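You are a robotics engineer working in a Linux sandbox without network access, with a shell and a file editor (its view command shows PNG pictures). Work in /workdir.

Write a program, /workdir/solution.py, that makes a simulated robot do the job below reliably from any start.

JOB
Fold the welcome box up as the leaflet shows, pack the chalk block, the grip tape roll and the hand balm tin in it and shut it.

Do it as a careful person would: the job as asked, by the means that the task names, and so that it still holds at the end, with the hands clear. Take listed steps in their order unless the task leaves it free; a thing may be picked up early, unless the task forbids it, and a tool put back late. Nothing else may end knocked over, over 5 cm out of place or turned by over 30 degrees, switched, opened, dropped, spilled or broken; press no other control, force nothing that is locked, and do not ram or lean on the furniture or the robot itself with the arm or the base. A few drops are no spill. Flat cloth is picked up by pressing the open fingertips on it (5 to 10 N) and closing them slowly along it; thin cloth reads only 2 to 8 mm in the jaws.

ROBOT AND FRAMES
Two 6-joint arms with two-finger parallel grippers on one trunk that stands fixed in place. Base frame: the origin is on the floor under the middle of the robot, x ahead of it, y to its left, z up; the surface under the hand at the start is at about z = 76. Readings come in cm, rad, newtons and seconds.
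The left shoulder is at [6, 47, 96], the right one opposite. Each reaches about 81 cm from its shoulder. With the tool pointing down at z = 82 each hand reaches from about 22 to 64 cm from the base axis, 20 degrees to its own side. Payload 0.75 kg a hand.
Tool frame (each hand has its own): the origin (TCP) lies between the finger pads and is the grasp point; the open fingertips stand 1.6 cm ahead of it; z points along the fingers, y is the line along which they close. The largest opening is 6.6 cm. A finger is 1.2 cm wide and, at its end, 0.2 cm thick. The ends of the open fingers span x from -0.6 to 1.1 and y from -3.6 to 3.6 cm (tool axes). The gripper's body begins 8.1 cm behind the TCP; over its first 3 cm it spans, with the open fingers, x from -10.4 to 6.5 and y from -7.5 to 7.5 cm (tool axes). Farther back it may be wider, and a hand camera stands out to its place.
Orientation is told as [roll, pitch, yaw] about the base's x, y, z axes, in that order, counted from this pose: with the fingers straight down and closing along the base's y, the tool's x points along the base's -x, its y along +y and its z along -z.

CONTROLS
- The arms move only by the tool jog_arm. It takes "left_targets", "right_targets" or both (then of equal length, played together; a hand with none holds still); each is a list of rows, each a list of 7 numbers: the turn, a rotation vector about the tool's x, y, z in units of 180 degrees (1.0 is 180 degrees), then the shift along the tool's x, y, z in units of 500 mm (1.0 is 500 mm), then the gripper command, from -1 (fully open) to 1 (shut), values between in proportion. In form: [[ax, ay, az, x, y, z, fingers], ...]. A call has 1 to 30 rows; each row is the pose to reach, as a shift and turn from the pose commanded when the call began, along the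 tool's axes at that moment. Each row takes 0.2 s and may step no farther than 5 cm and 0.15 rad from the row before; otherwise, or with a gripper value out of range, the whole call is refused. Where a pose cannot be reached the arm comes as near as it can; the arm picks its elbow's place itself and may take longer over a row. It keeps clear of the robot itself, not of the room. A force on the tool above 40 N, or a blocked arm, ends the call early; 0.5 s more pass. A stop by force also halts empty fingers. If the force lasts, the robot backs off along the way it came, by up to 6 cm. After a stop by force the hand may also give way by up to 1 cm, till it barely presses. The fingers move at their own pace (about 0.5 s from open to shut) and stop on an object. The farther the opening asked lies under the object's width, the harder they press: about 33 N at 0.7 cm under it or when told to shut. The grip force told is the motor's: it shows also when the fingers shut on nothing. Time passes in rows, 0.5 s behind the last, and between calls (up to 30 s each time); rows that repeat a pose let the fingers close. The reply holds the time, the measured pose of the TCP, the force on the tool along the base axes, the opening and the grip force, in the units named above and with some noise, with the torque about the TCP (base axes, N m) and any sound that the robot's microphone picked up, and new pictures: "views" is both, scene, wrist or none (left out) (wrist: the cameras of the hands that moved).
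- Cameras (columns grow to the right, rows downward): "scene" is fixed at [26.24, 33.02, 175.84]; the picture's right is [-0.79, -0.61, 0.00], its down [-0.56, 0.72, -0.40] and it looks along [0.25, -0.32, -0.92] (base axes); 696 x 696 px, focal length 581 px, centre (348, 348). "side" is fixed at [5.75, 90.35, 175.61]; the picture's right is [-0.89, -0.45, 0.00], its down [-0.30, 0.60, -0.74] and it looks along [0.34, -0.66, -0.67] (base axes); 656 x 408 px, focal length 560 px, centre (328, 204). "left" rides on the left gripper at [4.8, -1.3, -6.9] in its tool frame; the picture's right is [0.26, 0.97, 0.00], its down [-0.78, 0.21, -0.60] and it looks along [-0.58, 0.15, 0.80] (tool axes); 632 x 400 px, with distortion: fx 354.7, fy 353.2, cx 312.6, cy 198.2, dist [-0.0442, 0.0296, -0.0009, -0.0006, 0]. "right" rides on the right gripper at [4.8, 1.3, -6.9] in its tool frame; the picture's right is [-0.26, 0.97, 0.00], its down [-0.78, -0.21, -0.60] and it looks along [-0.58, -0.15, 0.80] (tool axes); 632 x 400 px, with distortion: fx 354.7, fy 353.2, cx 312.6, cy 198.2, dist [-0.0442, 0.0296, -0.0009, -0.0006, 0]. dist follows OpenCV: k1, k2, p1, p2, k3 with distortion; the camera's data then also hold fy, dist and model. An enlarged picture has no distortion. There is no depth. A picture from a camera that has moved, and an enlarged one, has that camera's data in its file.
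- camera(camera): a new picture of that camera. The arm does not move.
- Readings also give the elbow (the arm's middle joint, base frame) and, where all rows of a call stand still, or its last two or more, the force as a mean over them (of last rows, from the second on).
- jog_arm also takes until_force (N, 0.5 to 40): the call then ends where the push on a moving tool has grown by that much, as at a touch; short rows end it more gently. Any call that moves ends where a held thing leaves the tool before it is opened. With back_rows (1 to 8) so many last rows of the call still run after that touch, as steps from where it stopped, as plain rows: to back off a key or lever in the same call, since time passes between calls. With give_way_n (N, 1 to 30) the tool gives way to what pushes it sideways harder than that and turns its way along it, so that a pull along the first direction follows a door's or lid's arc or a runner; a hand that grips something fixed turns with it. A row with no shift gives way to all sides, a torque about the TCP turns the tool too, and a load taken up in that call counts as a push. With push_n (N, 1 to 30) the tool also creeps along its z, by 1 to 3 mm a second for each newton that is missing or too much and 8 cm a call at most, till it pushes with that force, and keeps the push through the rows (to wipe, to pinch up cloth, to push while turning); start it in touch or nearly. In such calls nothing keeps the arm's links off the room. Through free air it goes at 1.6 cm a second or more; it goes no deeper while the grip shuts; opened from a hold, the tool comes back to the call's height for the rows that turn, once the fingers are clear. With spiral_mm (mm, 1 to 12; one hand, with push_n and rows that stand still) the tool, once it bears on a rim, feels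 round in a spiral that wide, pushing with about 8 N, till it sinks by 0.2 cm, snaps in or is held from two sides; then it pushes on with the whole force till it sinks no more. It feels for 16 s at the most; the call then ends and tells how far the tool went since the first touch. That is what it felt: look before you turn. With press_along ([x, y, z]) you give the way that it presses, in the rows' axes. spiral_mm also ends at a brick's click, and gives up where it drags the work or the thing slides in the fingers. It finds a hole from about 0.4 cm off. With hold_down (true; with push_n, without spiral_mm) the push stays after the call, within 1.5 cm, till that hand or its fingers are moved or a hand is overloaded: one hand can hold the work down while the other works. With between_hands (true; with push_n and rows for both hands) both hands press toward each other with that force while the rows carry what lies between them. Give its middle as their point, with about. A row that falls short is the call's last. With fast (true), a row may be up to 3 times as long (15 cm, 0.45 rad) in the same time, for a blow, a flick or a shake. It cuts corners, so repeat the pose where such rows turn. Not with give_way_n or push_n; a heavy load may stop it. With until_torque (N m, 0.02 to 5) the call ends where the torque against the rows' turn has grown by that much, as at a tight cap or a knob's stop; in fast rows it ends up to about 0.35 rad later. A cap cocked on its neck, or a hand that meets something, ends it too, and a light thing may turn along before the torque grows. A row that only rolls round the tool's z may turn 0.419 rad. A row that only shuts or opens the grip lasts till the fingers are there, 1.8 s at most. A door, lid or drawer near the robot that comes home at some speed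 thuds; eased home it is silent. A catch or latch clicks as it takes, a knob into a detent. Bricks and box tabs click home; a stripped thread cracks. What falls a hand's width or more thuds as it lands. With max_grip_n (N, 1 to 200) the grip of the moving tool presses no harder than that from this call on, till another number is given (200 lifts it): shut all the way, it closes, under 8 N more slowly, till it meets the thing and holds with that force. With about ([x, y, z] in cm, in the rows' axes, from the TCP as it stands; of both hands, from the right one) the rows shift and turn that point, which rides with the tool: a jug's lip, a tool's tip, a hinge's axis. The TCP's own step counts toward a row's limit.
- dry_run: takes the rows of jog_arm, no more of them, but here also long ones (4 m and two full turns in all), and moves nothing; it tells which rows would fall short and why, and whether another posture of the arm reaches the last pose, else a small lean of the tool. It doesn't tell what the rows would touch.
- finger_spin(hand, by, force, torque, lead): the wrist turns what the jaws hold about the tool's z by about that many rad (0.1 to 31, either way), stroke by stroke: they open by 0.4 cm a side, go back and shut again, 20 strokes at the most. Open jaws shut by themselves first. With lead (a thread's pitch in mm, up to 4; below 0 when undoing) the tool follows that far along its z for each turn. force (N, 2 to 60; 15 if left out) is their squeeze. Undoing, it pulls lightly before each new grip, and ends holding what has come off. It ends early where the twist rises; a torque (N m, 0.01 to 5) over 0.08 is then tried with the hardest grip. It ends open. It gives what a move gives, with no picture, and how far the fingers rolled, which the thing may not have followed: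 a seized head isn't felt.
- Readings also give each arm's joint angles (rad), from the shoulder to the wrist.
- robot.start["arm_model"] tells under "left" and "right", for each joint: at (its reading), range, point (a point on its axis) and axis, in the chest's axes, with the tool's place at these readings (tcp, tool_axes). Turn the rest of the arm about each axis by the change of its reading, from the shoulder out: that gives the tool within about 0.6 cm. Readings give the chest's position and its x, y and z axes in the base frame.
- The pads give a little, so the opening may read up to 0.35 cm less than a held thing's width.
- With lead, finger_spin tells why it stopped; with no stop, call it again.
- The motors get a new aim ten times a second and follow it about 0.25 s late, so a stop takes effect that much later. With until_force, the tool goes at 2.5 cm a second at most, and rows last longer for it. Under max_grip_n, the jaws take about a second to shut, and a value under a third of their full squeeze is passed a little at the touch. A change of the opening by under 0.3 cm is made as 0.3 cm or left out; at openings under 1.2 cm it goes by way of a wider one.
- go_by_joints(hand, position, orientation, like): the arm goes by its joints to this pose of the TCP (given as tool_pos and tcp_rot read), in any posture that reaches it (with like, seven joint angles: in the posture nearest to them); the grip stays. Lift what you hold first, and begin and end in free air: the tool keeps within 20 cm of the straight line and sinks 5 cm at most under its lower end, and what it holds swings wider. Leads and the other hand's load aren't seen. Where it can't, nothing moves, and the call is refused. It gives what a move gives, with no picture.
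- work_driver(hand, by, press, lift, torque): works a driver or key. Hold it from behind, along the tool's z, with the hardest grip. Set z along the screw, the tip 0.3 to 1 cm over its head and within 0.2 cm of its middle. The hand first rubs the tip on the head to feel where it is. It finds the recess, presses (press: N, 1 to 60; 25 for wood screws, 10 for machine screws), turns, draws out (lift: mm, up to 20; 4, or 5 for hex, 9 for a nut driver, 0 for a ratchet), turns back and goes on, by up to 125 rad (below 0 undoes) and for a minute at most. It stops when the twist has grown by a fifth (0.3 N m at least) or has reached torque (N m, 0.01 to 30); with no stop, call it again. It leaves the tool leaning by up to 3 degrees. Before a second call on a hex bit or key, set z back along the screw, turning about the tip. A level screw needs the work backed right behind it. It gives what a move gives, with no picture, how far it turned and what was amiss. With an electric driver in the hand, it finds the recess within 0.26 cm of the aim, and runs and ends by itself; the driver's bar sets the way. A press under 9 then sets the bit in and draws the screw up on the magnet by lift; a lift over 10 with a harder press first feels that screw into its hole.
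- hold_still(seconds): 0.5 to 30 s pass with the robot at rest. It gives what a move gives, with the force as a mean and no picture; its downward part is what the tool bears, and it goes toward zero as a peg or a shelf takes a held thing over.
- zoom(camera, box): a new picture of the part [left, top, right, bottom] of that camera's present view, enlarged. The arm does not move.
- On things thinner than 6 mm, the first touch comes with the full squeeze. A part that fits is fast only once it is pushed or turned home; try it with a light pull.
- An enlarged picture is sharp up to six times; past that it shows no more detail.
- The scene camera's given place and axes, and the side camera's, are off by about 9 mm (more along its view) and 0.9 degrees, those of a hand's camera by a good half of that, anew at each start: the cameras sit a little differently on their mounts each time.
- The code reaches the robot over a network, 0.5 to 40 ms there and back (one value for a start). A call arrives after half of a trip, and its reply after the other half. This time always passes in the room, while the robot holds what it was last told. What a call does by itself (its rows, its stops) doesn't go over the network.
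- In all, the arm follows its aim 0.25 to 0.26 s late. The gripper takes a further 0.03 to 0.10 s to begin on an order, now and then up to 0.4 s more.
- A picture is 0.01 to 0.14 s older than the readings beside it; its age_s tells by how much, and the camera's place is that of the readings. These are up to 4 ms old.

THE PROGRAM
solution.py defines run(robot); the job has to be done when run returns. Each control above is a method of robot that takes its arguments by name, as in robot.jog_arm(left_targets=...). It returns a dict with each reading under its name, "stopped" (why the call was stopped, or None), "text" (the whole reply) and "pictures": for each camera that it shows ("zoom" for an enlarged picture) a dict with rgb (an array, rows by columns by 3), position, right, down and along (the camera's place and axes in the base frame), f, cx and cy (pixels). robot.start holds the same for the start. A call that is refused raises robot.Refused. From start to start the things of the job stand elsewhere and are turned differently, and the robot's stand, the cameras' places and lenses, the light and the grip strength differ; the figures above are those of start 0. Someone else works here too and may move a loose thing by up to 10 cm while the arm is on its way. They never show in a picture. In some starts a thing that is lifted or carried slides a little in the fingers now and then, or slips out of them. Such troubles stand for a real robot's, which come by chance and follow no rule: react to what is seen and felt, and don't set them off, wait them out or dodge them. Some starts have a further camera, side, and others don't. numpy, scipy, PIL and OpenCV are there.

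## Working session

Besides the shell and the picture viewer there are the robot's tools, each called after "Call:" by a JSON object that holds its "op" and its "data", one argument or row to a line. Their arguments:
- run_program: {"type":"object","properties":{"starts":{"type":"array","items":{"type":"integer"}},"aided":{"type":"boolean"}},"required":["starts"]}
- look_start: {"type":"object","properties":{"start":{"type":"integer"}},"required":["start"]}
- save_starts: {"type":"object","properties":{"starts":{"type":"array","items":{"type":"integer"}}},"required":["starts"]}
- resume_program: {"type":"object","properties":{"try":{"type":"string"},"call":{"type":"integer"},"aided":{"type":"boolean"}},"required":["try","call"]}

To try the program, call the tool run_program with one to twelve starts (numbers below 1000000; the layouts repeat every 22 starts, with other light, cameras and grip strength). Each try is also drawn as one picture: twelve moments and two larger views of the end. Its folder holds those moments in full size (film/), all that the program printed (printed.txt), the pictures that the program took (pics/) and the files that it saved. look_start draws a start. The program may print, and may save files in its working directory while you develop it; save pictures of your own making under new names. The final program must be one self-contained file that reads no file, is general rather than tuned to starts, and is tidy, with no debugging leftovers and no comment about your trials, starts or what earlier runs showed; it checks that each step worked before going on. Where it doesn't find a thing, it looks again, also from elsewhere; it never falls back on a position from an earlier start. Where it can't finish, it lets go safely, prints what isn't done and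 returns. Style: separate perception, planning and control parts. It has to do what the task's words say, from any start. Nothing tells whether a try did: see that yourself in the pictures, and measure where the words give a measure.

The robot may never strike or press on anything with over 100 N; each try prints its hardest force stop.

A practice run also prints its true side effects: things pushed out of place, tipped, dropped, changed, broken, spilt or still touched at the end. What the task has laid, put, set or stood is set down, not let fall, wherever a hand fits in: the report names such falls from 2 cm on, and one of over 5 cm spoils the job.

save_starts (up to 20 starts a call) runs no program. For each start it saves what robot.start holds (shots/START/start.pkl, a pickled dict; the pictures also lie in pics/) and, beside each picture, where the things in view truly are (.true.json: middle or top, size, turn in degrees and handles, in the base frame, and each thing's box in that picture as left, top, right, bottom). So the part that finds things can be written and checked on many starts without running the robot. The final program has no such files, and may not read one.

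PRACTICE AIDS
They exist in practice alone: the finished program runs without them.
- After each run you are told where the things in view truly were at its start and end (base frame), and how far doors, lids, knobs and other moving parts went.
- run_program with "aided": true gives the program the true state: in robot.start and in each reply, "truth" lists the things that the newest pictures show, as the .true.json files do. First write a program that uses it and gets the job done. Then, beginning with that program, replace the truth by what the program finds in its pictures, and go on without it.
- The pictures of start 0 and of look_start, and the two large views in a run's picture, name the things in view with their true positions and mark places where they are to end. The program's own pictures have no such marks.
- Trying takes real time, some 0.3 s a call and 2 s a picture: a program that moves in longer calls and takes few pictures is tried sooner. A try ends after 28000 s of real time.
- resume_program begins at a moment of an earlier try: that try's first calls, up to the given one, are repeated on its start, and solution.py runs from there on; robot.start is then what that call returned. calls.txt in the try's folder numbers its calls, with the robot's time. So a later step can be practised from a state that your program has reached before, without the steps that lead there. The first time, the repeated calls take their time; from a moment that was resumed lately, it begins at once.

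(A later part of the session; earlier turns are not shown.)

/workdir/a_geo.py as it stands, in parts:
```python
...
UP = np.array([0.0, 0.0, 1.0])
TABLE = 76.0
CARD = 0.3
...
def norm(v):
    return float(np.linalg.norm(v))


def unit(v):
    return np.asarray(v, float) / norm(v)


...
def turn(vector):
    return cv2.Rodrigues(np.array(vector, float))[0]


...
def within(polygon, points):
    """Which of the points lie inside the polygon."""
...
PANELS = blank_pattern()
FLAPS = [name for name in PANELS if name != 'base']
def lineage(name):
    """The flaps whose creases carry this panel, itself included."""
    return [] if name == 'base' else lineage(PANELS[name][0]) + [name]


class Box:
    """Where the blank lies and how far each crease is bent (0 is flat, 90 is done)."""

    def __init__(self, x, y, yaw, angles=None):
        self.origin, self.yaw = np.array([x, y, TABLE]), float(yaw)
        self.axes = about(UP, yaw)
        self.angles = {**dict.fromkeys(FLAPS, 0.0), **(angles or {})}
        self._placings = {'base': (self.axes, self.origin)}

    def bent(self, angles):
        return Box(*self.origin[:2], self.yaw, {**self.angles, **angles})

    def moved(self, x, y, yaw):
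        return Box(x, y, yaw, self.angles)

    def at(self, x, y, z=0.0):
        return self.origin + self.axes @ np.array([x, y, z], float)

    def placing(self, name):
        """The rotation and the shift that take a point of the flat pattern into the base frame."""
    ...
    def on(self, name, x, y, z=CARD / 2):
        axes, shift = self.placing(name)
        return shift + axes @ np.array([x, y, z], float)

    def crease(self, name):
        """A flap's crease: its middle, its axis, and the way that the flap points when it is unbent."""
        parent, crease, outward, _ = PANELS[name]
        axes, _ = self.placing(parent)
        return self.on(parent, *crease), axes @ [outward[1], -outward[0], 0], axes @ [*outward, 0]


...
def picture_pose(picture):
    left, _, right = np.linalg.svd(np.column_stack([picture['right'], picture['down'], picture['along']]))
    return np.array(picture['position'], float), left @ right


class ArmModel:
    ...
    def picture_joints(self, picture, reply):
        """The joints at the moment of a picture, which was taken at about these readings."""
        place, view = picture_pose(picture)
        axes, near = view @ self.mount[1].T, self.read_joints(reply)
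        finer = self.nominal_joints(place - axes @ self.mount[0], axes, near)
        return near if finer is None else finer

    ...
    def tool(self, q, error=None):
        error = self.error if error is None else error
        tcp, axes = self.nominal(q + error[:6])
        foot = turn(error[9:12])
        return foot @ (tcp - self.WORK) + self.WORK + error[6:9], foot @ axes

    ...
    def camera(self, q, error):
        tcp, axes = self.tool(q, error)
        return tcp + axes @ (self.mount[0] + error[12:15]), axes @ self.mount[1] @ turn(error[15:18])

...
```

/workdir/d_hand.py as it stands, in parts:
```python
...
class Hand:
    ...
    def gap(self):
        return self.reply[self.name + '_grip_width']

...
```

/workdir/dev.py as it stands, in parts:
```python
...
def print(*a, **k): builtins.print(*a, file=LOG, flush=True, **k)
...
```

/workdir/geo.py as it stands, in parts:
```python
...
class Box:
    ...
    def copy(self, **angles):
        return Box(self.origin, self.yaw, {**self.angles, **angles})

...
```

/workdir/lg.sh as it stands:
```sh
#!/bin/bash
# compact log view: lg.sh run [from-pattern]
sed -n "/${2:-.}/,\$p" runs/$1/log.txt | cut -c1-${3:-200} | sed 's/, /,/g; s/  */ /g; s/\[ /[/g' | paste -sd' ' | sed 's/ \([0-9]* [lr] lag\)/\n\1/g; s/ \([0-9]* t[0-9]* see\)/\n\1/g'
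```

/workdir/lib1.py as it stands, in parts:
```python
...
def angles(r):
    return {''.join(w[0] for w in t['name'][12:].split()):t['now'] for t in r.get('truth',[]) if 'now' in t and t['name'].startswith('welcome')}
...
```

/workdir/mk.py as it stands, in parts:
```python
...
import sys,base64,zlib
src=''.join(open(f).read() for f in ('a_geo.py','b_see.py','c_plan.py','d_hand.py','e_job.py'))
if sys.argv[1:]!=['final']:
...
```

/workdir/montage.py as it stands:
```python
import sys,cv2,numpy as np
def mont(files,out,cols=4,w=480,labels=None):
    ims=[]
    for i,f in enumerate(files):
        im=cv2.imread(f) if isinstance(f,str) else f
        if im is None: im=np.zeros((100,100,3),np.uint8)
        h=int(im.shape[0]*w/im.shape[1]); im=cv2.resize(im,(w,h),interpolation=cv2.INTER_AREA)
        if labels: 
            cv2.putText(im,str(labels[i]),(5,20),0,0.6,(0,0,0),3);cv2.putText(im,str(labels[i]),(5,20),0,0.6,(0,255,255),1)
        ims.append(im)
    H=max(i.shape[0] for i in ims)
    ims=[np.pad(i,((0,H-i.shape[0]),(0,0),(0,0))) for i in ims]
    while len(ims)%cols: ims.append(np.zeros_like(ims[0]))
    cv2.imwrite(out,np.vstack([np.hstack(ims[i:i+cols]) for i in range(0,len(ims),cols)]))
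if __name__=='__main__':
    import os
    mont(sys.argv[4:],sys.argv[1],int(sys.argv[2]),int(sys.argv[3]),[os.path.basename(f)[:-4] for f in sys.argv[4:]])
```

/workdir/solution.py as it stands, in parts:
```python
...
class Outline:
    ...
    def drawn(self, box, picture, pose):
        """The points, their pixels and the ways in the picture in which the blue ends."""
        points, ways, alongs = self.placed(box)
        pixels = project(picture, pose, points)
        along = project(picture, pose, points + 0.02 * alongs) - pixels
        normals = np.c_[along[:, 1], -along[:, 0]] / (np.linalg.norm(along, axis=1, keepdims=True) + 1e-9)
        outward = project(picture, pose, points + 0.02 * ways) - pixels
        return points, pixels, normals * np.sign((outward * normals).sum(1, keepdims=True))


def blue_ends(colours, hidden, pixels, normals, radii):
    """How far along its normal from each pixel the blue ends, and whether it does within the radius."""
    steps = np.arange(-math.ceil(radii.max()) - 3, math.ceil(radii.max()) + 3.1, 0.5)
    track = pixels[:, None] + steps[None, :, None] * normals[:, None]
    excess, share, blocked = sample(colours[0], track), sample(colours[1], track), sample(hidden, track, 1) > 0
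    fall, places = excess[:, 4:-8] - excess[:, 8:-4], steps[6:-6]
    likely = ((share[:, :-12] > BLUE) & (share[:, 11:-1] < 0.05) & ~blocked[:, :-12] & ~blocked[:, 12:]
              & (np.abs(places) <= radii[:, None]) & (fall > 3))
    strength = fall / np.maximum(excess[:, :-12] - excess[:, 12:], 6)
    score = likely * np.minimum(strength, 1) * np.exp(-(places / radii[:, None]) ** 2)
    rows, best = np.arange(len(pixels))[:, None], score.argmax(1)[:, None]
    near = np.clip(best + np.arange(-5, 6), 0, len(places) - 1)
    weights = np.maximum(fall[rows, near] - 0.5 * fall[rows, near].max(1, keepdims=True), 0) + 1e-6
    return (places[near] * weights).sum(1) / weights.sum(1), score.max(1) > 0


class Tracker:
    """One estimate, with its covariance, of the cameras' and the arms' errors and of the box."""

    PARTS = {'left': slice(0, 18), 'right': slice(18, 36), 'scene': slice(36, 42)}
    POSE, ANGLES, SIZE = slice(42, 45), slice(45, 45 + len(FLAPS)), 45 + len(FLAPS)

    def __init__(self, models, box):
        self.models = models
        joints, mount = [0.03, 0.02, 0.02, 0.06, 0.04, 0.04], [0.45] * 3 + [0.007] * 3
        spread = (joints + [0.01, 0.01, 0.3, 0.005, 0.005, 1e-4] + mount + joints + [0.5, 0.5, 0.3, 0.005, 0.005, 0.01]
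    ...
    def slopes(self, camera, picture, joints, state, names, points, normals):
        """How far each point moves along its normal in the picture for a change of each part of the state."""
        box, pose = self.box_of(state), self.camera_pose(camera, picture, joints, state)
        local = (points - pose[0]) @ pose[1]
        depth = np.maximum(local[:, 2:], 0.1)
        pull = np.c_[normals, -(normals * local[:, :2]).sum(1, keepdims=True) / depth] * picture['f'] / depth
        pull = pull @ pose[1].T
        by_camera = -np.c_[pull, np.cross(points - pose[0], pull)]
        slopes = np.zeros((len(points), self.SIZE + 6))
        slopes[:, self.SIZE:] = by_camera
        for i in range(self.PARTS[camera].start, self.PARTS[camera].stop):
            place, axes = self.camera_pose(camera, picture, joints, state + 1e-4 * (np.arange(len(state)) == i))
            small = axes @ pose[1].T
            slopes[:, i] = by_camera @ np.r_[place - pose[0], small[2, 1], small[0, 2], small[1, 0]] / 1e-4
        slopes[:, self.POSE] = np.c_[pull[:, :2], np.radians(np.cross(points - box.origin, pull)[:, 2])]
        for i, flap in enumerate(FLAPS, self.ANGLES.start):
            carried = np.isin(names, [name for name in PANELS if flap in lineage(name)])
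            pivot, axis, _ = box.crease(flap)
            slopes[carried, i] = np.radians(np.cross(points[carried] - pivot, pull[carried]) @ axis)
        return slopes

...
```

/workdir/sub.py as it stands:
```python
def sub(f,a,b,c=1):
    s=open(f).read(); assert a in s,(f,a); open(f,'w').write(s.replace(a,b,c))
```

Call:
{"op": "resume_program", "data": {
  "try": "runs/025_start0",
  "call": 43,
  "aided": true
}}

```text
start 0: the program ran to its end; ended at 120 s after 30 calls; force stops 0; side effects: none; picture: runs/027_start0/film.png
truly, at the start (base frame, cm): welcome box middle [43.4, 12.1, 76.1], turned -54.0 degrees; chalk block middle [54.4, -19.2, 78.3], turned 165.0 degrees; welcome box inside top [43.6, 12.2, 76.3], turned -54.0 degrees; grip tape roll middle [45.9, -16.3, 78.1], turned 161.0 degrees; hand balm tin middle [37.3, -13.4, 78.1], turned 161.0 degrees; welcome box left front ear middle [29.4, 15.1, 76.1], turned to -0.0 degrees (shut 90.0, open 0.0); welcome box inner wall middle [31.9, 3.6, 76.1], turned to 0.0 degrees (shut 90.0, open 0.0); welcome box wall top middle [33.9, 5.1, 76.1], turned to 0.0 degrees (shut 90.0, open 0.0); goods board middle [45.9, -16.3, 76.4], turned 161.0 degrees; welcome box front wall middle [35.9, 6.6, 76.1], turned to -0.0 degrees (shut 90.0, open 0.0); welcome box right front ear middle [42.1, -2.3, 76.1], turned to -0.0 degrees (shut 90.0, open 0.0); welcome box left side middle [37.0, 20.8, 76.1], turned to 0.0 degrees (shut 90.0, open 0.0); table box left latch middle [58.7, -32.7, 87.9], turned to 148.0 degrees (shut 0.0, open 150.0); welcome box right side middle [49.8, 3.4, 76.1], turned to -0.0 degrees (shut 90.0, open 0.0); welcome box left back ear middle [44.5, 26.3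, 76.1], turned to 0.0 degrees (shut 90.0, open 0.0); welcome box back wall middle [51.0, 17.6, 76.1], turned to -0.0 degrees (shut 90.0, open 0.0)
truly, at the end (base frame, cm): welcome box middle [44.2, 9.9, 76.2], turned -55.0 degrees; chalk block middle [54.4, -19.2, 78.3], turned 165.0 degrees; grip tape roll middle [45.9, -16.3, 78.1], turned 161.0 degrees; hand balm tin middle [37.3, -13.4, 78.1], turned 161.0 degrees; welcome box left side middle [38.4, 18.1, 77.9], turned to 51.9 degrees (shut 90.0, open 0.0); welcome box left back ear middle [46.0, 23.4, 77.8], turned to -0.0 degrees (shut 90.0, open 0.0); welcome box left front ear middle [30.6, 12.6, 77.8], turned to -0.2 degrees (shut 90.0, open 0.0); welcome box back wall middle [51.8, 15.3, 76.2], turned to -0.0 degrees (shut 90.0, open 0.0); welcome box front wall middle [36.5, 4.6, 76.2], turned to 0.7 degrees (shut 90.0, open 0.0); welcome box wall top middle [34.5, 3.1, 76.2], turned to -0.0 degrees (shut 90.0, open 0.0); welcome box left lid wing middle [53.6, 28.5, 76.2], turned to 0.2 degrees (shut 90.0, open 0.0); welcome box inner wall middle [32.5, 1.7, 76.2], turned to -0.0 degrees (shut 90.0, open 0.0); welcome box lid middle [59.0, 20.3, 76.2], turned to 0.0 degrees (shut 90.0, open 0.0); welcome box right side middle [50.4, 1.1, 76.2], turned to 0.8 degrees (shut 90.0, open 0.0); welcome box right back ear middle [57.9, 6.4, 76.2], turned to 0.1 degrees (shut 90.0, open 0.0); welcome box right front ear middle [42.6, -4.4, 76.2], turned to 0.3 degrees (shut 90.0, open 0.0)
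truly, parts that move: welcome box left front ear turns from 90 (shut) to 0 (open) degrees: -0 at the start, -0.2 to -0 on the way, -0.2 at the end; welcome box inner wall turns from 90 (shut) to 0 (open) degrees: 0 at the start, 0 to 0 on the way, -0 at the end; welcome box wall top turns from 90 (shut) to 0 (open) degrees: 0 at the start, 0 to 0 on the way, -0 at the end; welcome box front wall turns from 90 (shut) to 0 (open) degrees: -0 at the start, -0 to 0.7 on the way, 0.7 at the end; welcome box right front ear turns from 90 (shut) to 0 (open) degrees: -0 at the start, -0 to 0.3 on the way, 0.3 at the end; welcome box left side turns from 90 (shut) to 0 (open) degrees: 0 at the start, 0 to 133.5 on the way, 51.9 at the end; table box left latch turns from 0 (shut) to 150 (open) degrees: 148 at the start, 148 to 148 on the way, 148 at the end; welcome box right side turns from 90 (shut) to 0 (open) degrees: -0 at the start, -0 to 0.8 on the way, 0.8 at the end
```

```bash
cd /workdir; ./lg.sh 027_start0 dragged
```

```text
54 note dragged [41.2,14.0,76.2] -53.0 1 ls=88 
55 l lag [0.12 -0.11 0.02] F [-14.2,15.0,3.7] w 0.18 gf 33.1 56 note top [41.3,13.9,76.2] -54.0 0 ls=134 == SAVED 56 top 
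57 l lag [-0.08 -0.03 -0.08] F [14.1,-12.6,-4.5] w 3.6 gf 0.5 58 note trans [43.3,11.8,76.1] -51.0 0 ls=87 
59 l lag [-0.01 0.06 -0.07] F [14.1,-12.3,-5.1] w 2.99 gf 0.1 60 note pressed [44.4,10.8,76.1] -49.0 0 ls=71 
61 l lag [-0.02 0.04 -0.12] F [10.3,-9.7,-4.0] w 6.59 gf 0.1
62 t96 see left FAIL [22 98] [42. 14.1 -53.8] ls=67 | true [44.6,10.5] -50.0 ls=67 from 67.1 
63 l lag [0.25 -0.17 0.03] F [-8.3,8.1,15.2] w 6.55 gf 0.0 
64 l lag [0.2 0.13 0.87] F [5.2,-2.5,17.2] w 2.45 gf 12.1 65 note pressed [44.3,9.9,76.2] -54.0 0 ls=59 
66 l lag [0.04 0.04 -0.16] F [9.3,-9.1,-4.7] w 6.59 gf 0.0
67 t107 see left FAIL [22 113] [42. 14.1 -53.8] ls=57 | true [44.1,10.0] -54.0 ls=57 from 56.9 
68 l lag [0.1 -0.14 0.05] F [-8.8,7.7,16.2] w 6.52 gf 0.1 
69 l lag [0.1 0.07 0.78] F [2.9,-2.4,15.6] w 2.59 gf 19.6 70 note pressed [44.8,9.3,76.2] -54.0 0 ls=36 
71 l lag [-0.06 0.06 -0.02] F [10.0,-9.4,-4.1] w 6.59 gf 0.0
72 t119 see left FAIL [22 110] [42. 14.1 -53.8] ls=52 | true [44.2,9.9] -55.0 ls=52 == SAVED 72 done 73 over ls=52
```

```bash
cd /workdir; python3 montage.py v/m.jpg 2 632 runs/027_start0/k0{62,72}.jpg runs/025_start0/k0{43,80}.jpg
```

```text
(no output)
```

View /workdir/v/m.jpg

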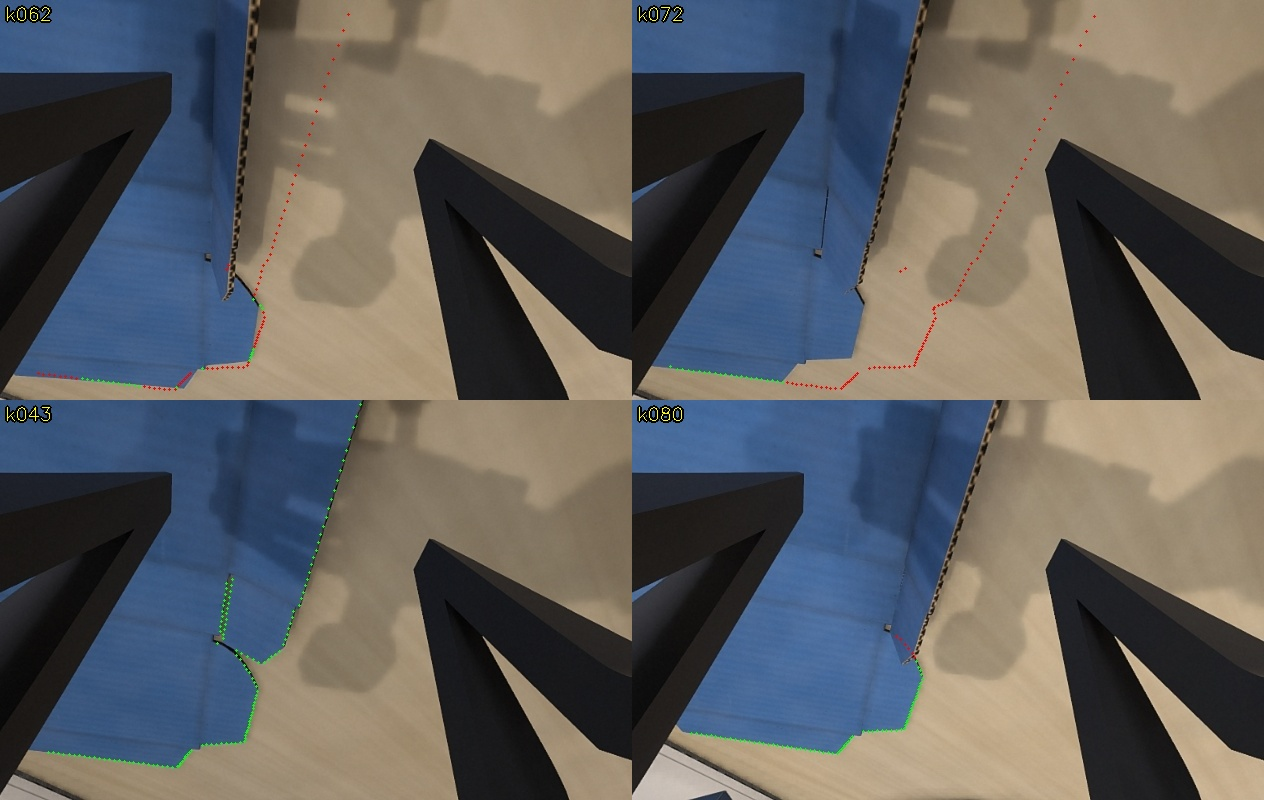

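```bash
cd /workdir
cp b_see.py b_see_old.py
cat > b_see.py <<'E'

# ----------------------------------------------------------------------------------------------
# Perception
# ----------------------------------------------------------------------------------------------

BLUE = 0.16


def sample(image, pixels, outside=0):
    return cv2.remap(image, pixels[..., 0].astype('f4'), pixels[..., 1].astype('f4'), cv2.INTER_LINEAR,
                     borderMode=cv2.BORDER_CONSTANT, borderValue=outside)


def fill(mask, corners):
    cv2.fillPoly(mask, [np.round(np.asarray(corners) * 16).astype(np.int32)], 1, shift=4)
    return mask


class View:
    """A picture freed of distortion, with its blueness: blue less red, as it is and as a share of the two."""

    def __init__(self, picture):
        self.focal = np.array([picture['f'], picture.get('fy', picture['f'])])
        self.centre = np.array([picture['cx'], picture['cy']])
        self.given = picture_pose(picture)
        lens = np.vstack([np.c_[np.diag(self.focal), self.centre], [0, 0, 1]]), picture.get('dist', np.zeros(5))
        self.rgb = cv2.undistort(picture['rgb'], *lens)
        self.hidden = (cv2.undistort(np.full(self.rgb.shape[:2], 255, np.uint8), *lens) < 250).astype(np.uint8)
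        smooth = cv2.GaussianBlur(self.rgb.astype('f4'), (0, 0), 0.7)
        self.excess = smooth[..., 2] - smooth[..., 0]
        self.blue = self.excess / (smooth[..., 2] + smooth[..., 0] + 12)
        rows, columns = np.indices(self.hidden.shape)
        self.rays = np.dstack([(np.dstack([columns, rows]) - self.centre) / self.focal, np.ones(rows.shape)])

    def project(self, pose, points):
        local = (points - pose[0]) @ pose[1]
        return local[..., :2] / np.maximum(local[..., 2:], 0.1) * self.focal + self.centre

    def hide_fingers(self, pose, tool, opening):
        mask = np.zeros_like(self.hidden)
        corners = [(-0.35, 0, 1.65), (0.9, 0, 1.65), (-0.35, 0.25, 1.65), (0.9, 0.25, 1.65),
                   (-1.6, 0, -5.8), (2.2, 0, -5.8), (-1.6, 3.2, -5.8), (2.2, 3.2, -5.8)]
        for side in (-1, 1):
            points = np.array([(x, side * (opening / 2 + y), z) for x, y, z in corners]) @ tool[1].T + tool[0]
            fill(mask, cv2.convexHull(self.project(pose, points).astype('f4')))
        self.hidden |= cv2.dilate(mask, np.ones((9, 9), np.uint8))


def borders(name):
    """A panel's borders: the two ends, the way out of the panel, and whether the card is cut there."""
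    outline = np.array(PANELS[name][3], float)
    creases = [PANELS[flap][1:3] for flap in FLAPS if name in (flap, PANELS[flap][0])]
    for a, b in zip(outline, np.roll(outline, -1, 0)):
        middle, way = (a + b) / 2, unit([b[1] - a[1], a[0] - b[0]])
        way = -way if within(outline, middle[None] + 0.02 * way)[0] else way
        yield a, b, way, not any(abs(way @ out) > 0.99 and abs((middle - at) @ out) < 0.1 for at, out in creases)


def facets(name):
    """A panel's surfaces: corners, normal, and whether it is printed blue."""
    outline = PANELS[name][3]
    faces = [([(x, y, z) for x, y in outline], (0, 0, up), True) for z, up in ((0, -1), (CARD, 1))]
    faces += [([(*a, 0), (*b, 0), (*b, CARD), (*a, CARD)], (*way, 0), not cut) for a, b, way, cut in borders(name)]
    return [(np.array(corners, float), np.array(normal, float), printed) for corners, normal, printed in faces]


def border_points(name, step=0.4):
    """Rows of x, y, the way out of the panel, and whether the card is cut there."""
    rows = []
    for a, b, way, cut in borders(name):
        count = int((norm(b - a) - 0.4) / step) + 1 if norm(b - a) > 0.6 else 0
        rows += [(*((a + b) / 2 + unit(b - a) * step * (i - (count - 1) / 2)), *way, cut) for i in range(count)]
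    return np.array(rows)


FACETS = {name: facets(name) for name in PANELS}
BORDER_POINTS = {name: border_points(name) for name in PANELS}


def in_front(corners, nearest=1.0):
    """The part of a polygon, given in a camera's frame, that lies before the camera."""
    kept = []
    for a, b in zip(corners, np.roll(corners, -1, 0)):
        if a[2] >= nearest:
            kept.append(a)
        if (a[2] >= nearest) != (b[2] >= nearest):
            kept.append(a + (b - a) * (nearest - a[2]) / (b[2] - a[2]))
    return np.array(kept)


def paint(view, pose, box, names, canvas=None):
    """Draws panels over a canvas that holds, for each pixel, one over its depth and whether it is blue."""
    nearness, blue = [layer.copy() for layer in canvas] if canvas else np.zeros((2, *view.hidden.shape), 'f4')
    size = np.array(view.hidden.shape[::-1])
    for name in names:
        axes, shift = box.placing(name)
        axes, shift = pose[1].T @ axes, (shift - pose[0]) @ pose[1]
        for corners, normal, printed in FACETS[name]:
            corners, normal = corners @ axes.T + shift, axes @ normal
            offset = corners[0] @ normal
            corners = in_front(corners) if corners[:, 2].min() < 1 else corners
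            if offset > -1e-3 or len(corners) < 3:
                continue
            pixels = corners[:, :2] / corners[:, 2:] * view.focal + view.centre
            low, high = np.clip([pixels.min(0), pixels.max(0) + 2], 0, size).astype(int)
            if (high > low).all():
                part = slice(low[1], high[1]), slice(low[0], high[0])
                near = np.clip(view.rays[part] @ normal / offset, 1 / corners[:, 2].max(), 1 / corners[:, 2].min())
                drawn = (fill(np.zeros(near.shape, np.uint8), pixels - low) > 0) & (near > nearness[part])
                nearness[part][drawn], blue[part][drawn] = near[drawn], printed
    return nearness, blue


class Outline:
    """The points of the box's borders at which a camera should see blue end."""

    def __init__(self, view, pose, box, names):
        owners, flat, ways, senses = [], [], [], []
        for name in names:
            points, way, cut = np.split(BORDER_POINTS[name], [2, 4], 1)
            axes, shift = box.placing(name)
            eye = (pose[0] - shift) @ axes
            cut, end_shows, near = cut[:, 0] > 0, ((eye[:2] - points) * way).sum(1) > 0, CARD * (eye[2] > CARD / 2)
            for chosen, level, sense in ((cut | ~end_shows, near, 1), (~cut & end_shows, CARD - near, 1),
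                                         (cut & end_shows, CARD - near, -1)):
                owners += [name] * chosen.sum()
                senses += [sense * (1 if near else -1)] * chosen.sum()
                flat.append(np.c_[points[chosen], np.full(chosen.sum(), level)])
                ways.append(np.c_[way[chosen], np.zeros(chosen.sum())])
        self.names, self.flat = np.array(owners), np.vstack(flat)
        self.alongs = np.cross(np.vstack(ways), UP) * np.array(senses)[:, None]
        points, pixels, normals = self.drawn(view, pose, box)
        nearness, blue = paint(view, pose, box, PANELS)
        track = pixels[:, None] + np.array([-3.5, -1.8, 1.6, 2.4])[:, None] * normals[:, None]
        blue, depth = sample(blue, track), (points - pose[0]) @ pose[1][:, 2]
        keep = ((blue[:, :2] > 0.6).all(1) & (blue[:, 2:] < 0.4).all(1) & (depth > 3)
                & (sample(nearness, pixels[:, None])[:, 0] * (depth - 0.6) < 1))
        self.names, self.flat, self.alongs = self.names[keep], self.flat[keep], self.alongs[keep]

    def drawn(self, view, pose, box):
        """The points, their pixels and the ways in the picture in which the blue ends."""
        points, alongs = np.zeros_like(self.flat), np.zeros_like(self.flat)
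        for name in set(self.names):
            mine, (axes, shift) = self.names == name, box.placing(name)
            points[mine], alongs[mine] = self.flat[mine] @ axes.T + shift, self.alongs[mine] @ axes.T
        pixels = view.project(pose, points)
        along = view.project(pose, points + 0.02 * alongs) - pixels
        return points, pixels, np.c_[along[:, 1], -along[:, 0]] / (np.linalg.norm(along, axis=1, keepdims=True) + 1e-9)


def blue_ends(view, pixels, normals, radii):
    """How far along its normal from each pixel the blue ends, and whether it does within the radius."""
    steps = np.arange(-math.ceil(radii.max()) - 3, math.ceil(radii.max()) + 3.1, 0.5)
    track = pixels[:, None] + steps[None, :, None] * normals[:, None]
    excess, share, blocked = sample(view.excess, track), sample(view.blue, track), sample(view.hidden, track, 1) > 0
    fall, places = excess[:, 4:-8] - excess[:, 8:-4], steps[6:-6]
    likely = ((share[:, :-12] > BLUE) & (share[:, 10:-2] < 0.08) & ~blocked[:, :-12] & ~blocked[:, 12:]
              & (np.abs(places) <= radii[:, None]) & (fall > 3))
    strength = fall / np.maximum(excess[:, :-12] - excess[:, 10:-2], 6)
    score = likely * np.minimum(strength, 1) * np.exp(-(places / radii[:, None]) ** 2)
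    rows, best = np.arange(len(pixels))[:, None], score.argmax(1)[:, None]
    near = np.clip(best + np.arange(-5, 6), 0, len(places) - 1)
    weights = np.maximum(fall[rows, near] - 0.5 * fall[rows, near].max(1, keepdims=True), 0) + 1e-6
    return (places[near] * weights).sum(1) / weights.sum(1), score.max(1) > 0


def likeliest_bend(view, pose, box, choices):
    """Of several settings of the same creases, the one whose drawing is most like the picture."""
    moving = carried_by(choices[0])
    evidence = np.clip((view.blue - 0.08) / 0.1, -1, 1) * (1 - view.hidden)
    rest = paint(view, pose, box, [name for name in PANELS if name not in moving])
    return max(choices, key=lambda angles: (paint(view, pose, box.bent(angles), moving, rest)[1] * evidence).sum())


class TableMap:
    """A picture laid onto the table top as a grid."""

    CELL, CORNER, SHAPE = 0.5, np.array([10.0, -45.0]), (170, 250)
    PLACES = np.stack(np.indices(SHAPE), -1) * CELL + CORNER

    def __init__(self, view, pose, height=TABLE):
        self.eye = pose[0]
        pixels = view.project(pose, np.dstack([self.PLACES, np.full(self.SHAPE, height)]))
        self.rgb, self.seen = sample(view.rgb, pixels).astype('f4'), sample(view.hidden, pixels, 1) == 0
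        self.blue = sample(view.blue, pixels) * self.seen

    def stamp(self, box, eye=None):
        """The cells round a box's origin that it covers, from above or as seen from an eye."""
        shape = np.zeros((131, 131), np.uint8)
        for name, (_, _, _, outline) in PANELS.items():
            corners = np.array([box.on(name, x, y) for x, y in outline])
            if eye is not None:
                corners = eye + (corners - eye) * (eye[2] - TABLE) / np.maximum(eye[2] - corners[:, 2:], 2)
            fill(shape, ((corners - box.origin)[:, :2] / self.CELL + 65)[:, ::-1])
        return shape

    def find(self, box, turns, spread=np.inf):
        """The box, turned by one of these angles and shifted by about so much, that best explains the blue."""
        evidence = (self.blue > BLUE).astype('f4') - (self.blue < -0.06)
        strayed = 10 * (np.linalg.norm(self.PLACES - box.origin[:2], axis=2) / spread) ** 2
        best = -np.inf, box
        for yaw in box.yaw + np.asarray(turns):
            shape = self.stamp(box.moved(*box.origin[:2], yaw), self.eye)
            rim = cv2.dilate(shape, np.ones((7, 7), np.uint8)) - shape
            score = cv2.filter2D(evidence, -1, shape.astype('f4') - rim, borderType=cv2.BORDER_CONSTANT) - strayed
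            cell = np.unravel_index(score.argmax(), score.shape)
            if score[cell] > best[0]:
                best = score[cell], box.moved(*self.PLACES[cell], yaw)
        return best[1]


class Tracker:
    """One estimate, with its covariance, of the cameras' and the arms' errors and of the box."""

    PARTS = {'left': slice(0, 18), 'right': slice(18, 36), 'scene': slice(36, 42)}
    POSE, ANGLES, SIZE = slice(42, 45), slice(45, 45 + len(FLAPS)), 45 + len(FLAPS)

    def __init__(self, models, box):
        self.models = models
        joints, mount = [0.03, 0.02, 0.02, 0.06, 0.04, 0.04], [0.45] * 3 + [0.007] * 3
        spread = (joints + [0.01, 0.01, 0.3, 0.005, 0.005, 1e-4] + mount + joints + [0.5, 0.5, 0.3, 0.005, 0.005, 0.01]
                  + mount + [0.9] * 3 + [0.015] * 3 + [2.0, 2.0, 4.0] + [0.05] * len(FLAPS))
        self.state, self.cover = self.holding(np.zeros(self.SIZE), box), np.diag(np.square(spread))
        self.support, self.strayed, self.loose = {}, 0.0, []

    @property
    def box(self):
        return self.box_of(self.state)

    def box_of(self, state):
        return Box(*state[self.POSE], dict(zip(FLAPS, state[self.ANGLES])))

    def holding(self, state, box):
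        return np.r_[state[:self.POSE.start], box.origin[:2], box.yaw, [box.angles[name] for name in FLAPS]]

    def doubt(self, name):
        i = self.ANGLES.start + FLAPS.index(name)
        return math.sqrt(self.cover[i, i])

    def expect(self, box, shift=0.0, loose=(), stirred=0.0):
        """The box should now be like this, give or take a shift and a little at each crease. Each loose entry
        names creases that bend together, and the least and the most that they may stand at."""
        self.state, self.strayed = self.holding(self.state, box), math.hypot(self.strayed, shift)
        self.loose += [entry for entry in loose if entry not in self.loose]
        unknown = [name for names, _, _ in loose for name in names]
        more = [10 if name in unknown else stirred if box.angles[name] > 3 else stirred / 5 for name in FLAPS]
        self.cover += np.diag(np.square([0.0] * self.POSE.start + [shift, shift, 3 * shift] + more))

    def view_of(self, camera, picture, reply=None):
        """A picture, ready for use, with the joints at which a hand's camera took it."""
        view = View(picture)
        view.camera, view.joints = camera, None
        if camera in self.models:
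            view.joints = self.models[camera].picture_joints(picture, reply)
            view.hide_fingers(self.pose_of(view), self.models[camera].tool(view.joints), reply[camera + '_grip_width'])
        return view

    def pose_of(self, view, state=None):
        """Where the camera truly stood; a longer state ends with a wobble of this one picture."""
        state = self.state if state is None else state
        error = state[self.PARTS[view.camera]]
        if view.joints is None:
            place, axes = view.given[0] + error[:3], turn(error[3:]) @ view.given[1]
        else:
            place, axes = self.models[view.camera].camera(view.joints, error)
        wobble = state[self.SIZE:] if len(state) > self.SIZE else np.zeros(6)
        return place + wobble[:3], turn(wobble[3:]) @ axes

    def slopes(self, view, state, names, points, normals):
        """How far each point moves along its normal in the picture for a change of each part of the state."""
        box, pose = self.box_of(state), self.pose_of(view, state)
        local = (points - pose[0]) @ pose[1]
        depth = np.maximum(local[:, 2:], 0.1)
        pull = np.c_[normals, -(normals * local[:, :2]).sum(1, keepdims=True) / depth] * view.focal[0] / depth
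        pull = pull @ pose[1].T
        by_camera = -np.c_[pull, np.cross(points - pose[0], pull)]
        slopes = np.zeros((len(points), self.SIZE + 6))
        slopes[:, self.SIZE:] = by_camera
        for i in range(self.PARTS[view.camera].start, self.PARTS[view.camera].stop):
            place, axes = self.pose_of(view, state + 1e-4 * (np.arange(len(state)) == i))
            small = axes @ pose[1].T
            slopes[:, i] = by_camera @ np.r_[place - pose[0], small[2, 1], small[0, 2], small[1, 0]] / 1e-4
        slopes[:, self.POSE] = np.c_[pull[:, :2], np.radians(np.cross(points - box.origin, pull)[:, 2])]
        for i, flap in enumerate(FLAPS, self.ANGLES.start):
            carried = np.isin(names, carried_by([flap]))
            pivot, axis, _ = box.crease(flap)
            slopes[carried, i] = np.radians(np.cross(points[carried] - pivot, pull[carried]) @ axis)
        return slopes

    def fit(self, view, guess, names, radii):
        """Draws the estimate, from a guess, onto these panels' borders, seeking them within ever fewer pixels."""
        prior, state = np.r_[guess[:self.SIZE], np.zeros(6)], np.r_[guess, np.zeros(6)][:self.SIZE + 6]
        prior[:self.POSE.start] = self.state[:self.POSE.start]
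        cover = np.diag(np.r_[np.zeros(self.SIZE), [0.03 ** 2] * 3, [0.0015 ** 2] * 3])
        cover[:self.SIZE, :self.SIZE] = self.cover
        known = np.linalg.inv(cover)
        for i, widest in enumerate(radii):
            pose, box = self.pose_of(view, state), self.box_of(state)
            if i % 2 == 0:
                outline = Outline(view, pose, box, names)
            if not len(outline.names):
                return state, self.cover, {}
            points, pixels, normals = outline.drawn(view, pose, box)
            slopes = self.slopes(view, state, outline.names, points, normals)
            radius = np.minimum(3 + 3 * np.sqrt(((slopes @ cover) * slopes).sum(1)), widest)
            offsets, found = blue_ends(view, pixels, normals, radius)
            scale, change = np.maximum(radius / 5, 0.7), np.zeros(len(state))
            for _ in range(5):
                weights = found / (4 * (scale ** 2 + (offsets - slopes @ change) ** 2))
                system = known + slopes.T @ (slopes * weights[:, None])
                change = np.linalg.solve(system, slopes.T @ (weights * offsets) - known @ (state - prior))
            state = state + change
        shown = (sample(view.hidden, np.stack([pixels - 4 * normals, pixels + 4 * normals], 1), 1) == 0).all(1)
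        met = shown & found & (np.abs(offsets - slopes @ change) < 1.5)
        self.drawing = pixels, shown, met
        return state, np.linalg.inv(system)[:self.SIZE, :self.SIZE], {
            name: np.array([met[outline.names == name].sum(), shown[outline.names == name].sum()]) for name in PANELS}

    def observe(self, view):
        """Takes a picture in if the estimate can be made to explain it, loose creases included; tells whether."""
        guess, radii = self.state, (45, 32, 22, 14, 9, 6, 4, 3)
        if self.strayed > 0.7:
            turns = np.arange(-1, 1.01, 0.1) * 9 * self.strayed
            guess = self.holding(guess, TableMap(view, self.pose_of(view)).find(self.box, turns, self.strayed))
        if self.loose:
            moving = carried_by([name for names, _, _ in self.loose for name in names])
            guess, radii = self.fit(view, guess, [name for name in PANELS if name not in moving], radii)[0], radii[4:]
            for names, least, most in self.loose:
                choices = [dict.fromkeys(names, angle) for angle in np.arange(least, most + 1, 2.5 / len(names))]
                box = self.box_of(guess)
                box = box.bent(likeliest_bend(view, self.pose_of(view, guess), box, choices))
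                guess[:self.SIZE] = self.holding(guess, box)
        state, cover, self.support = self.fit(view, guess, list(PANELS), radii)
        if not self.borne_out(PANELS, 30) or not all(self.borne_out(carried_by(names), 6) for names, _, _ in self.loose):
            return False
        self.state, self.cover, self.strayed, self.loose = state[:self.SIZE], cover, 0.0, []
        for hand, model in self.models.items():
            model.error = self.state[self.PARTS[hand]].copy()
        return True

    def borne_out(self, names, least):
        """Whether the last picture showed these panels' borders where the estimate has them."""
        met, shown = sum((self.support.get(name, 0) for name in names), np.zeros(2))
        return met >= max(least, 0.55 * shown)
E
python3 - <<'E'
from sub import sub
sub('a_geo.py','''class Box:''','''def carried_by(flaps):
    return [name for name in PANELS if set(flaps) & set(lineage(name))]


class Box:''')
E
cat > t_obs.py <<'E'
# offline: replay pictures of a run through the tracker
import pickle,sys,json,time,cv2,numpy as np
exec(''.join(open(f).read() for f in ('a_geo.py','b_see.py')))
np.set_printoptions(precision=2,suppress=True,linewidth=200)
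def load(run,n,cam):
    j=json.load(open(f'{run}/pics/{n:03d}_{cam}.json')); return j,cv2.imread(f'{run}/pics/{n:03d}_{cam}.png')[:,:,::-1].copy()
if __name__=='__main__': print(load('runs/025_start0',43,'left')[0])
E
python3 t_obs.py; ls runs/027_start0/pics | head -50 | tr '\n' ' '
```

```text
054_left.json 054_left.png 057_left.json 057_left.png 060_left.json 060_left.png 062_left.json 062_left.png 064_left.json 064_left.png 067_left.json 067_left.png 069_left.json 069_left.png 072_left.json 072_left.png 074_left.json 074_left.png 077_left.json 077_left.png 081_left.json 081_left.png 083_left.json 083_left.png 087_left.json 087_left.png 090_left.json 090_left.png 091_zoom.json 091_zoom.png Traceback (most recent call last):
  File "/workdir/t_obs.py", line 7, in <module>
    if __name__=='__main__': print(load('runs/025_start0',43,'left')[0])
                                   ~~~~^^^^^^^^^^^^^^^^^^^^^^^^^^^^^
  File "/workdir/t_obs.py", line 6, in load
    j=json.load(open(f'{run}/pics/{n:03d}_{cam}.json')); return j,cv2.imread(f'{run}/pics/{n:03d}_{cam}.png')[:,:,::-1].copy()
                ~~~~^^^^^^^^^^^^^^^^^^^^^^^^^^^^^^^^^^
FileNotFoundError: [Errno 2] No such file or directory: 'runs/025_start0/pics/043_left.json'
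```

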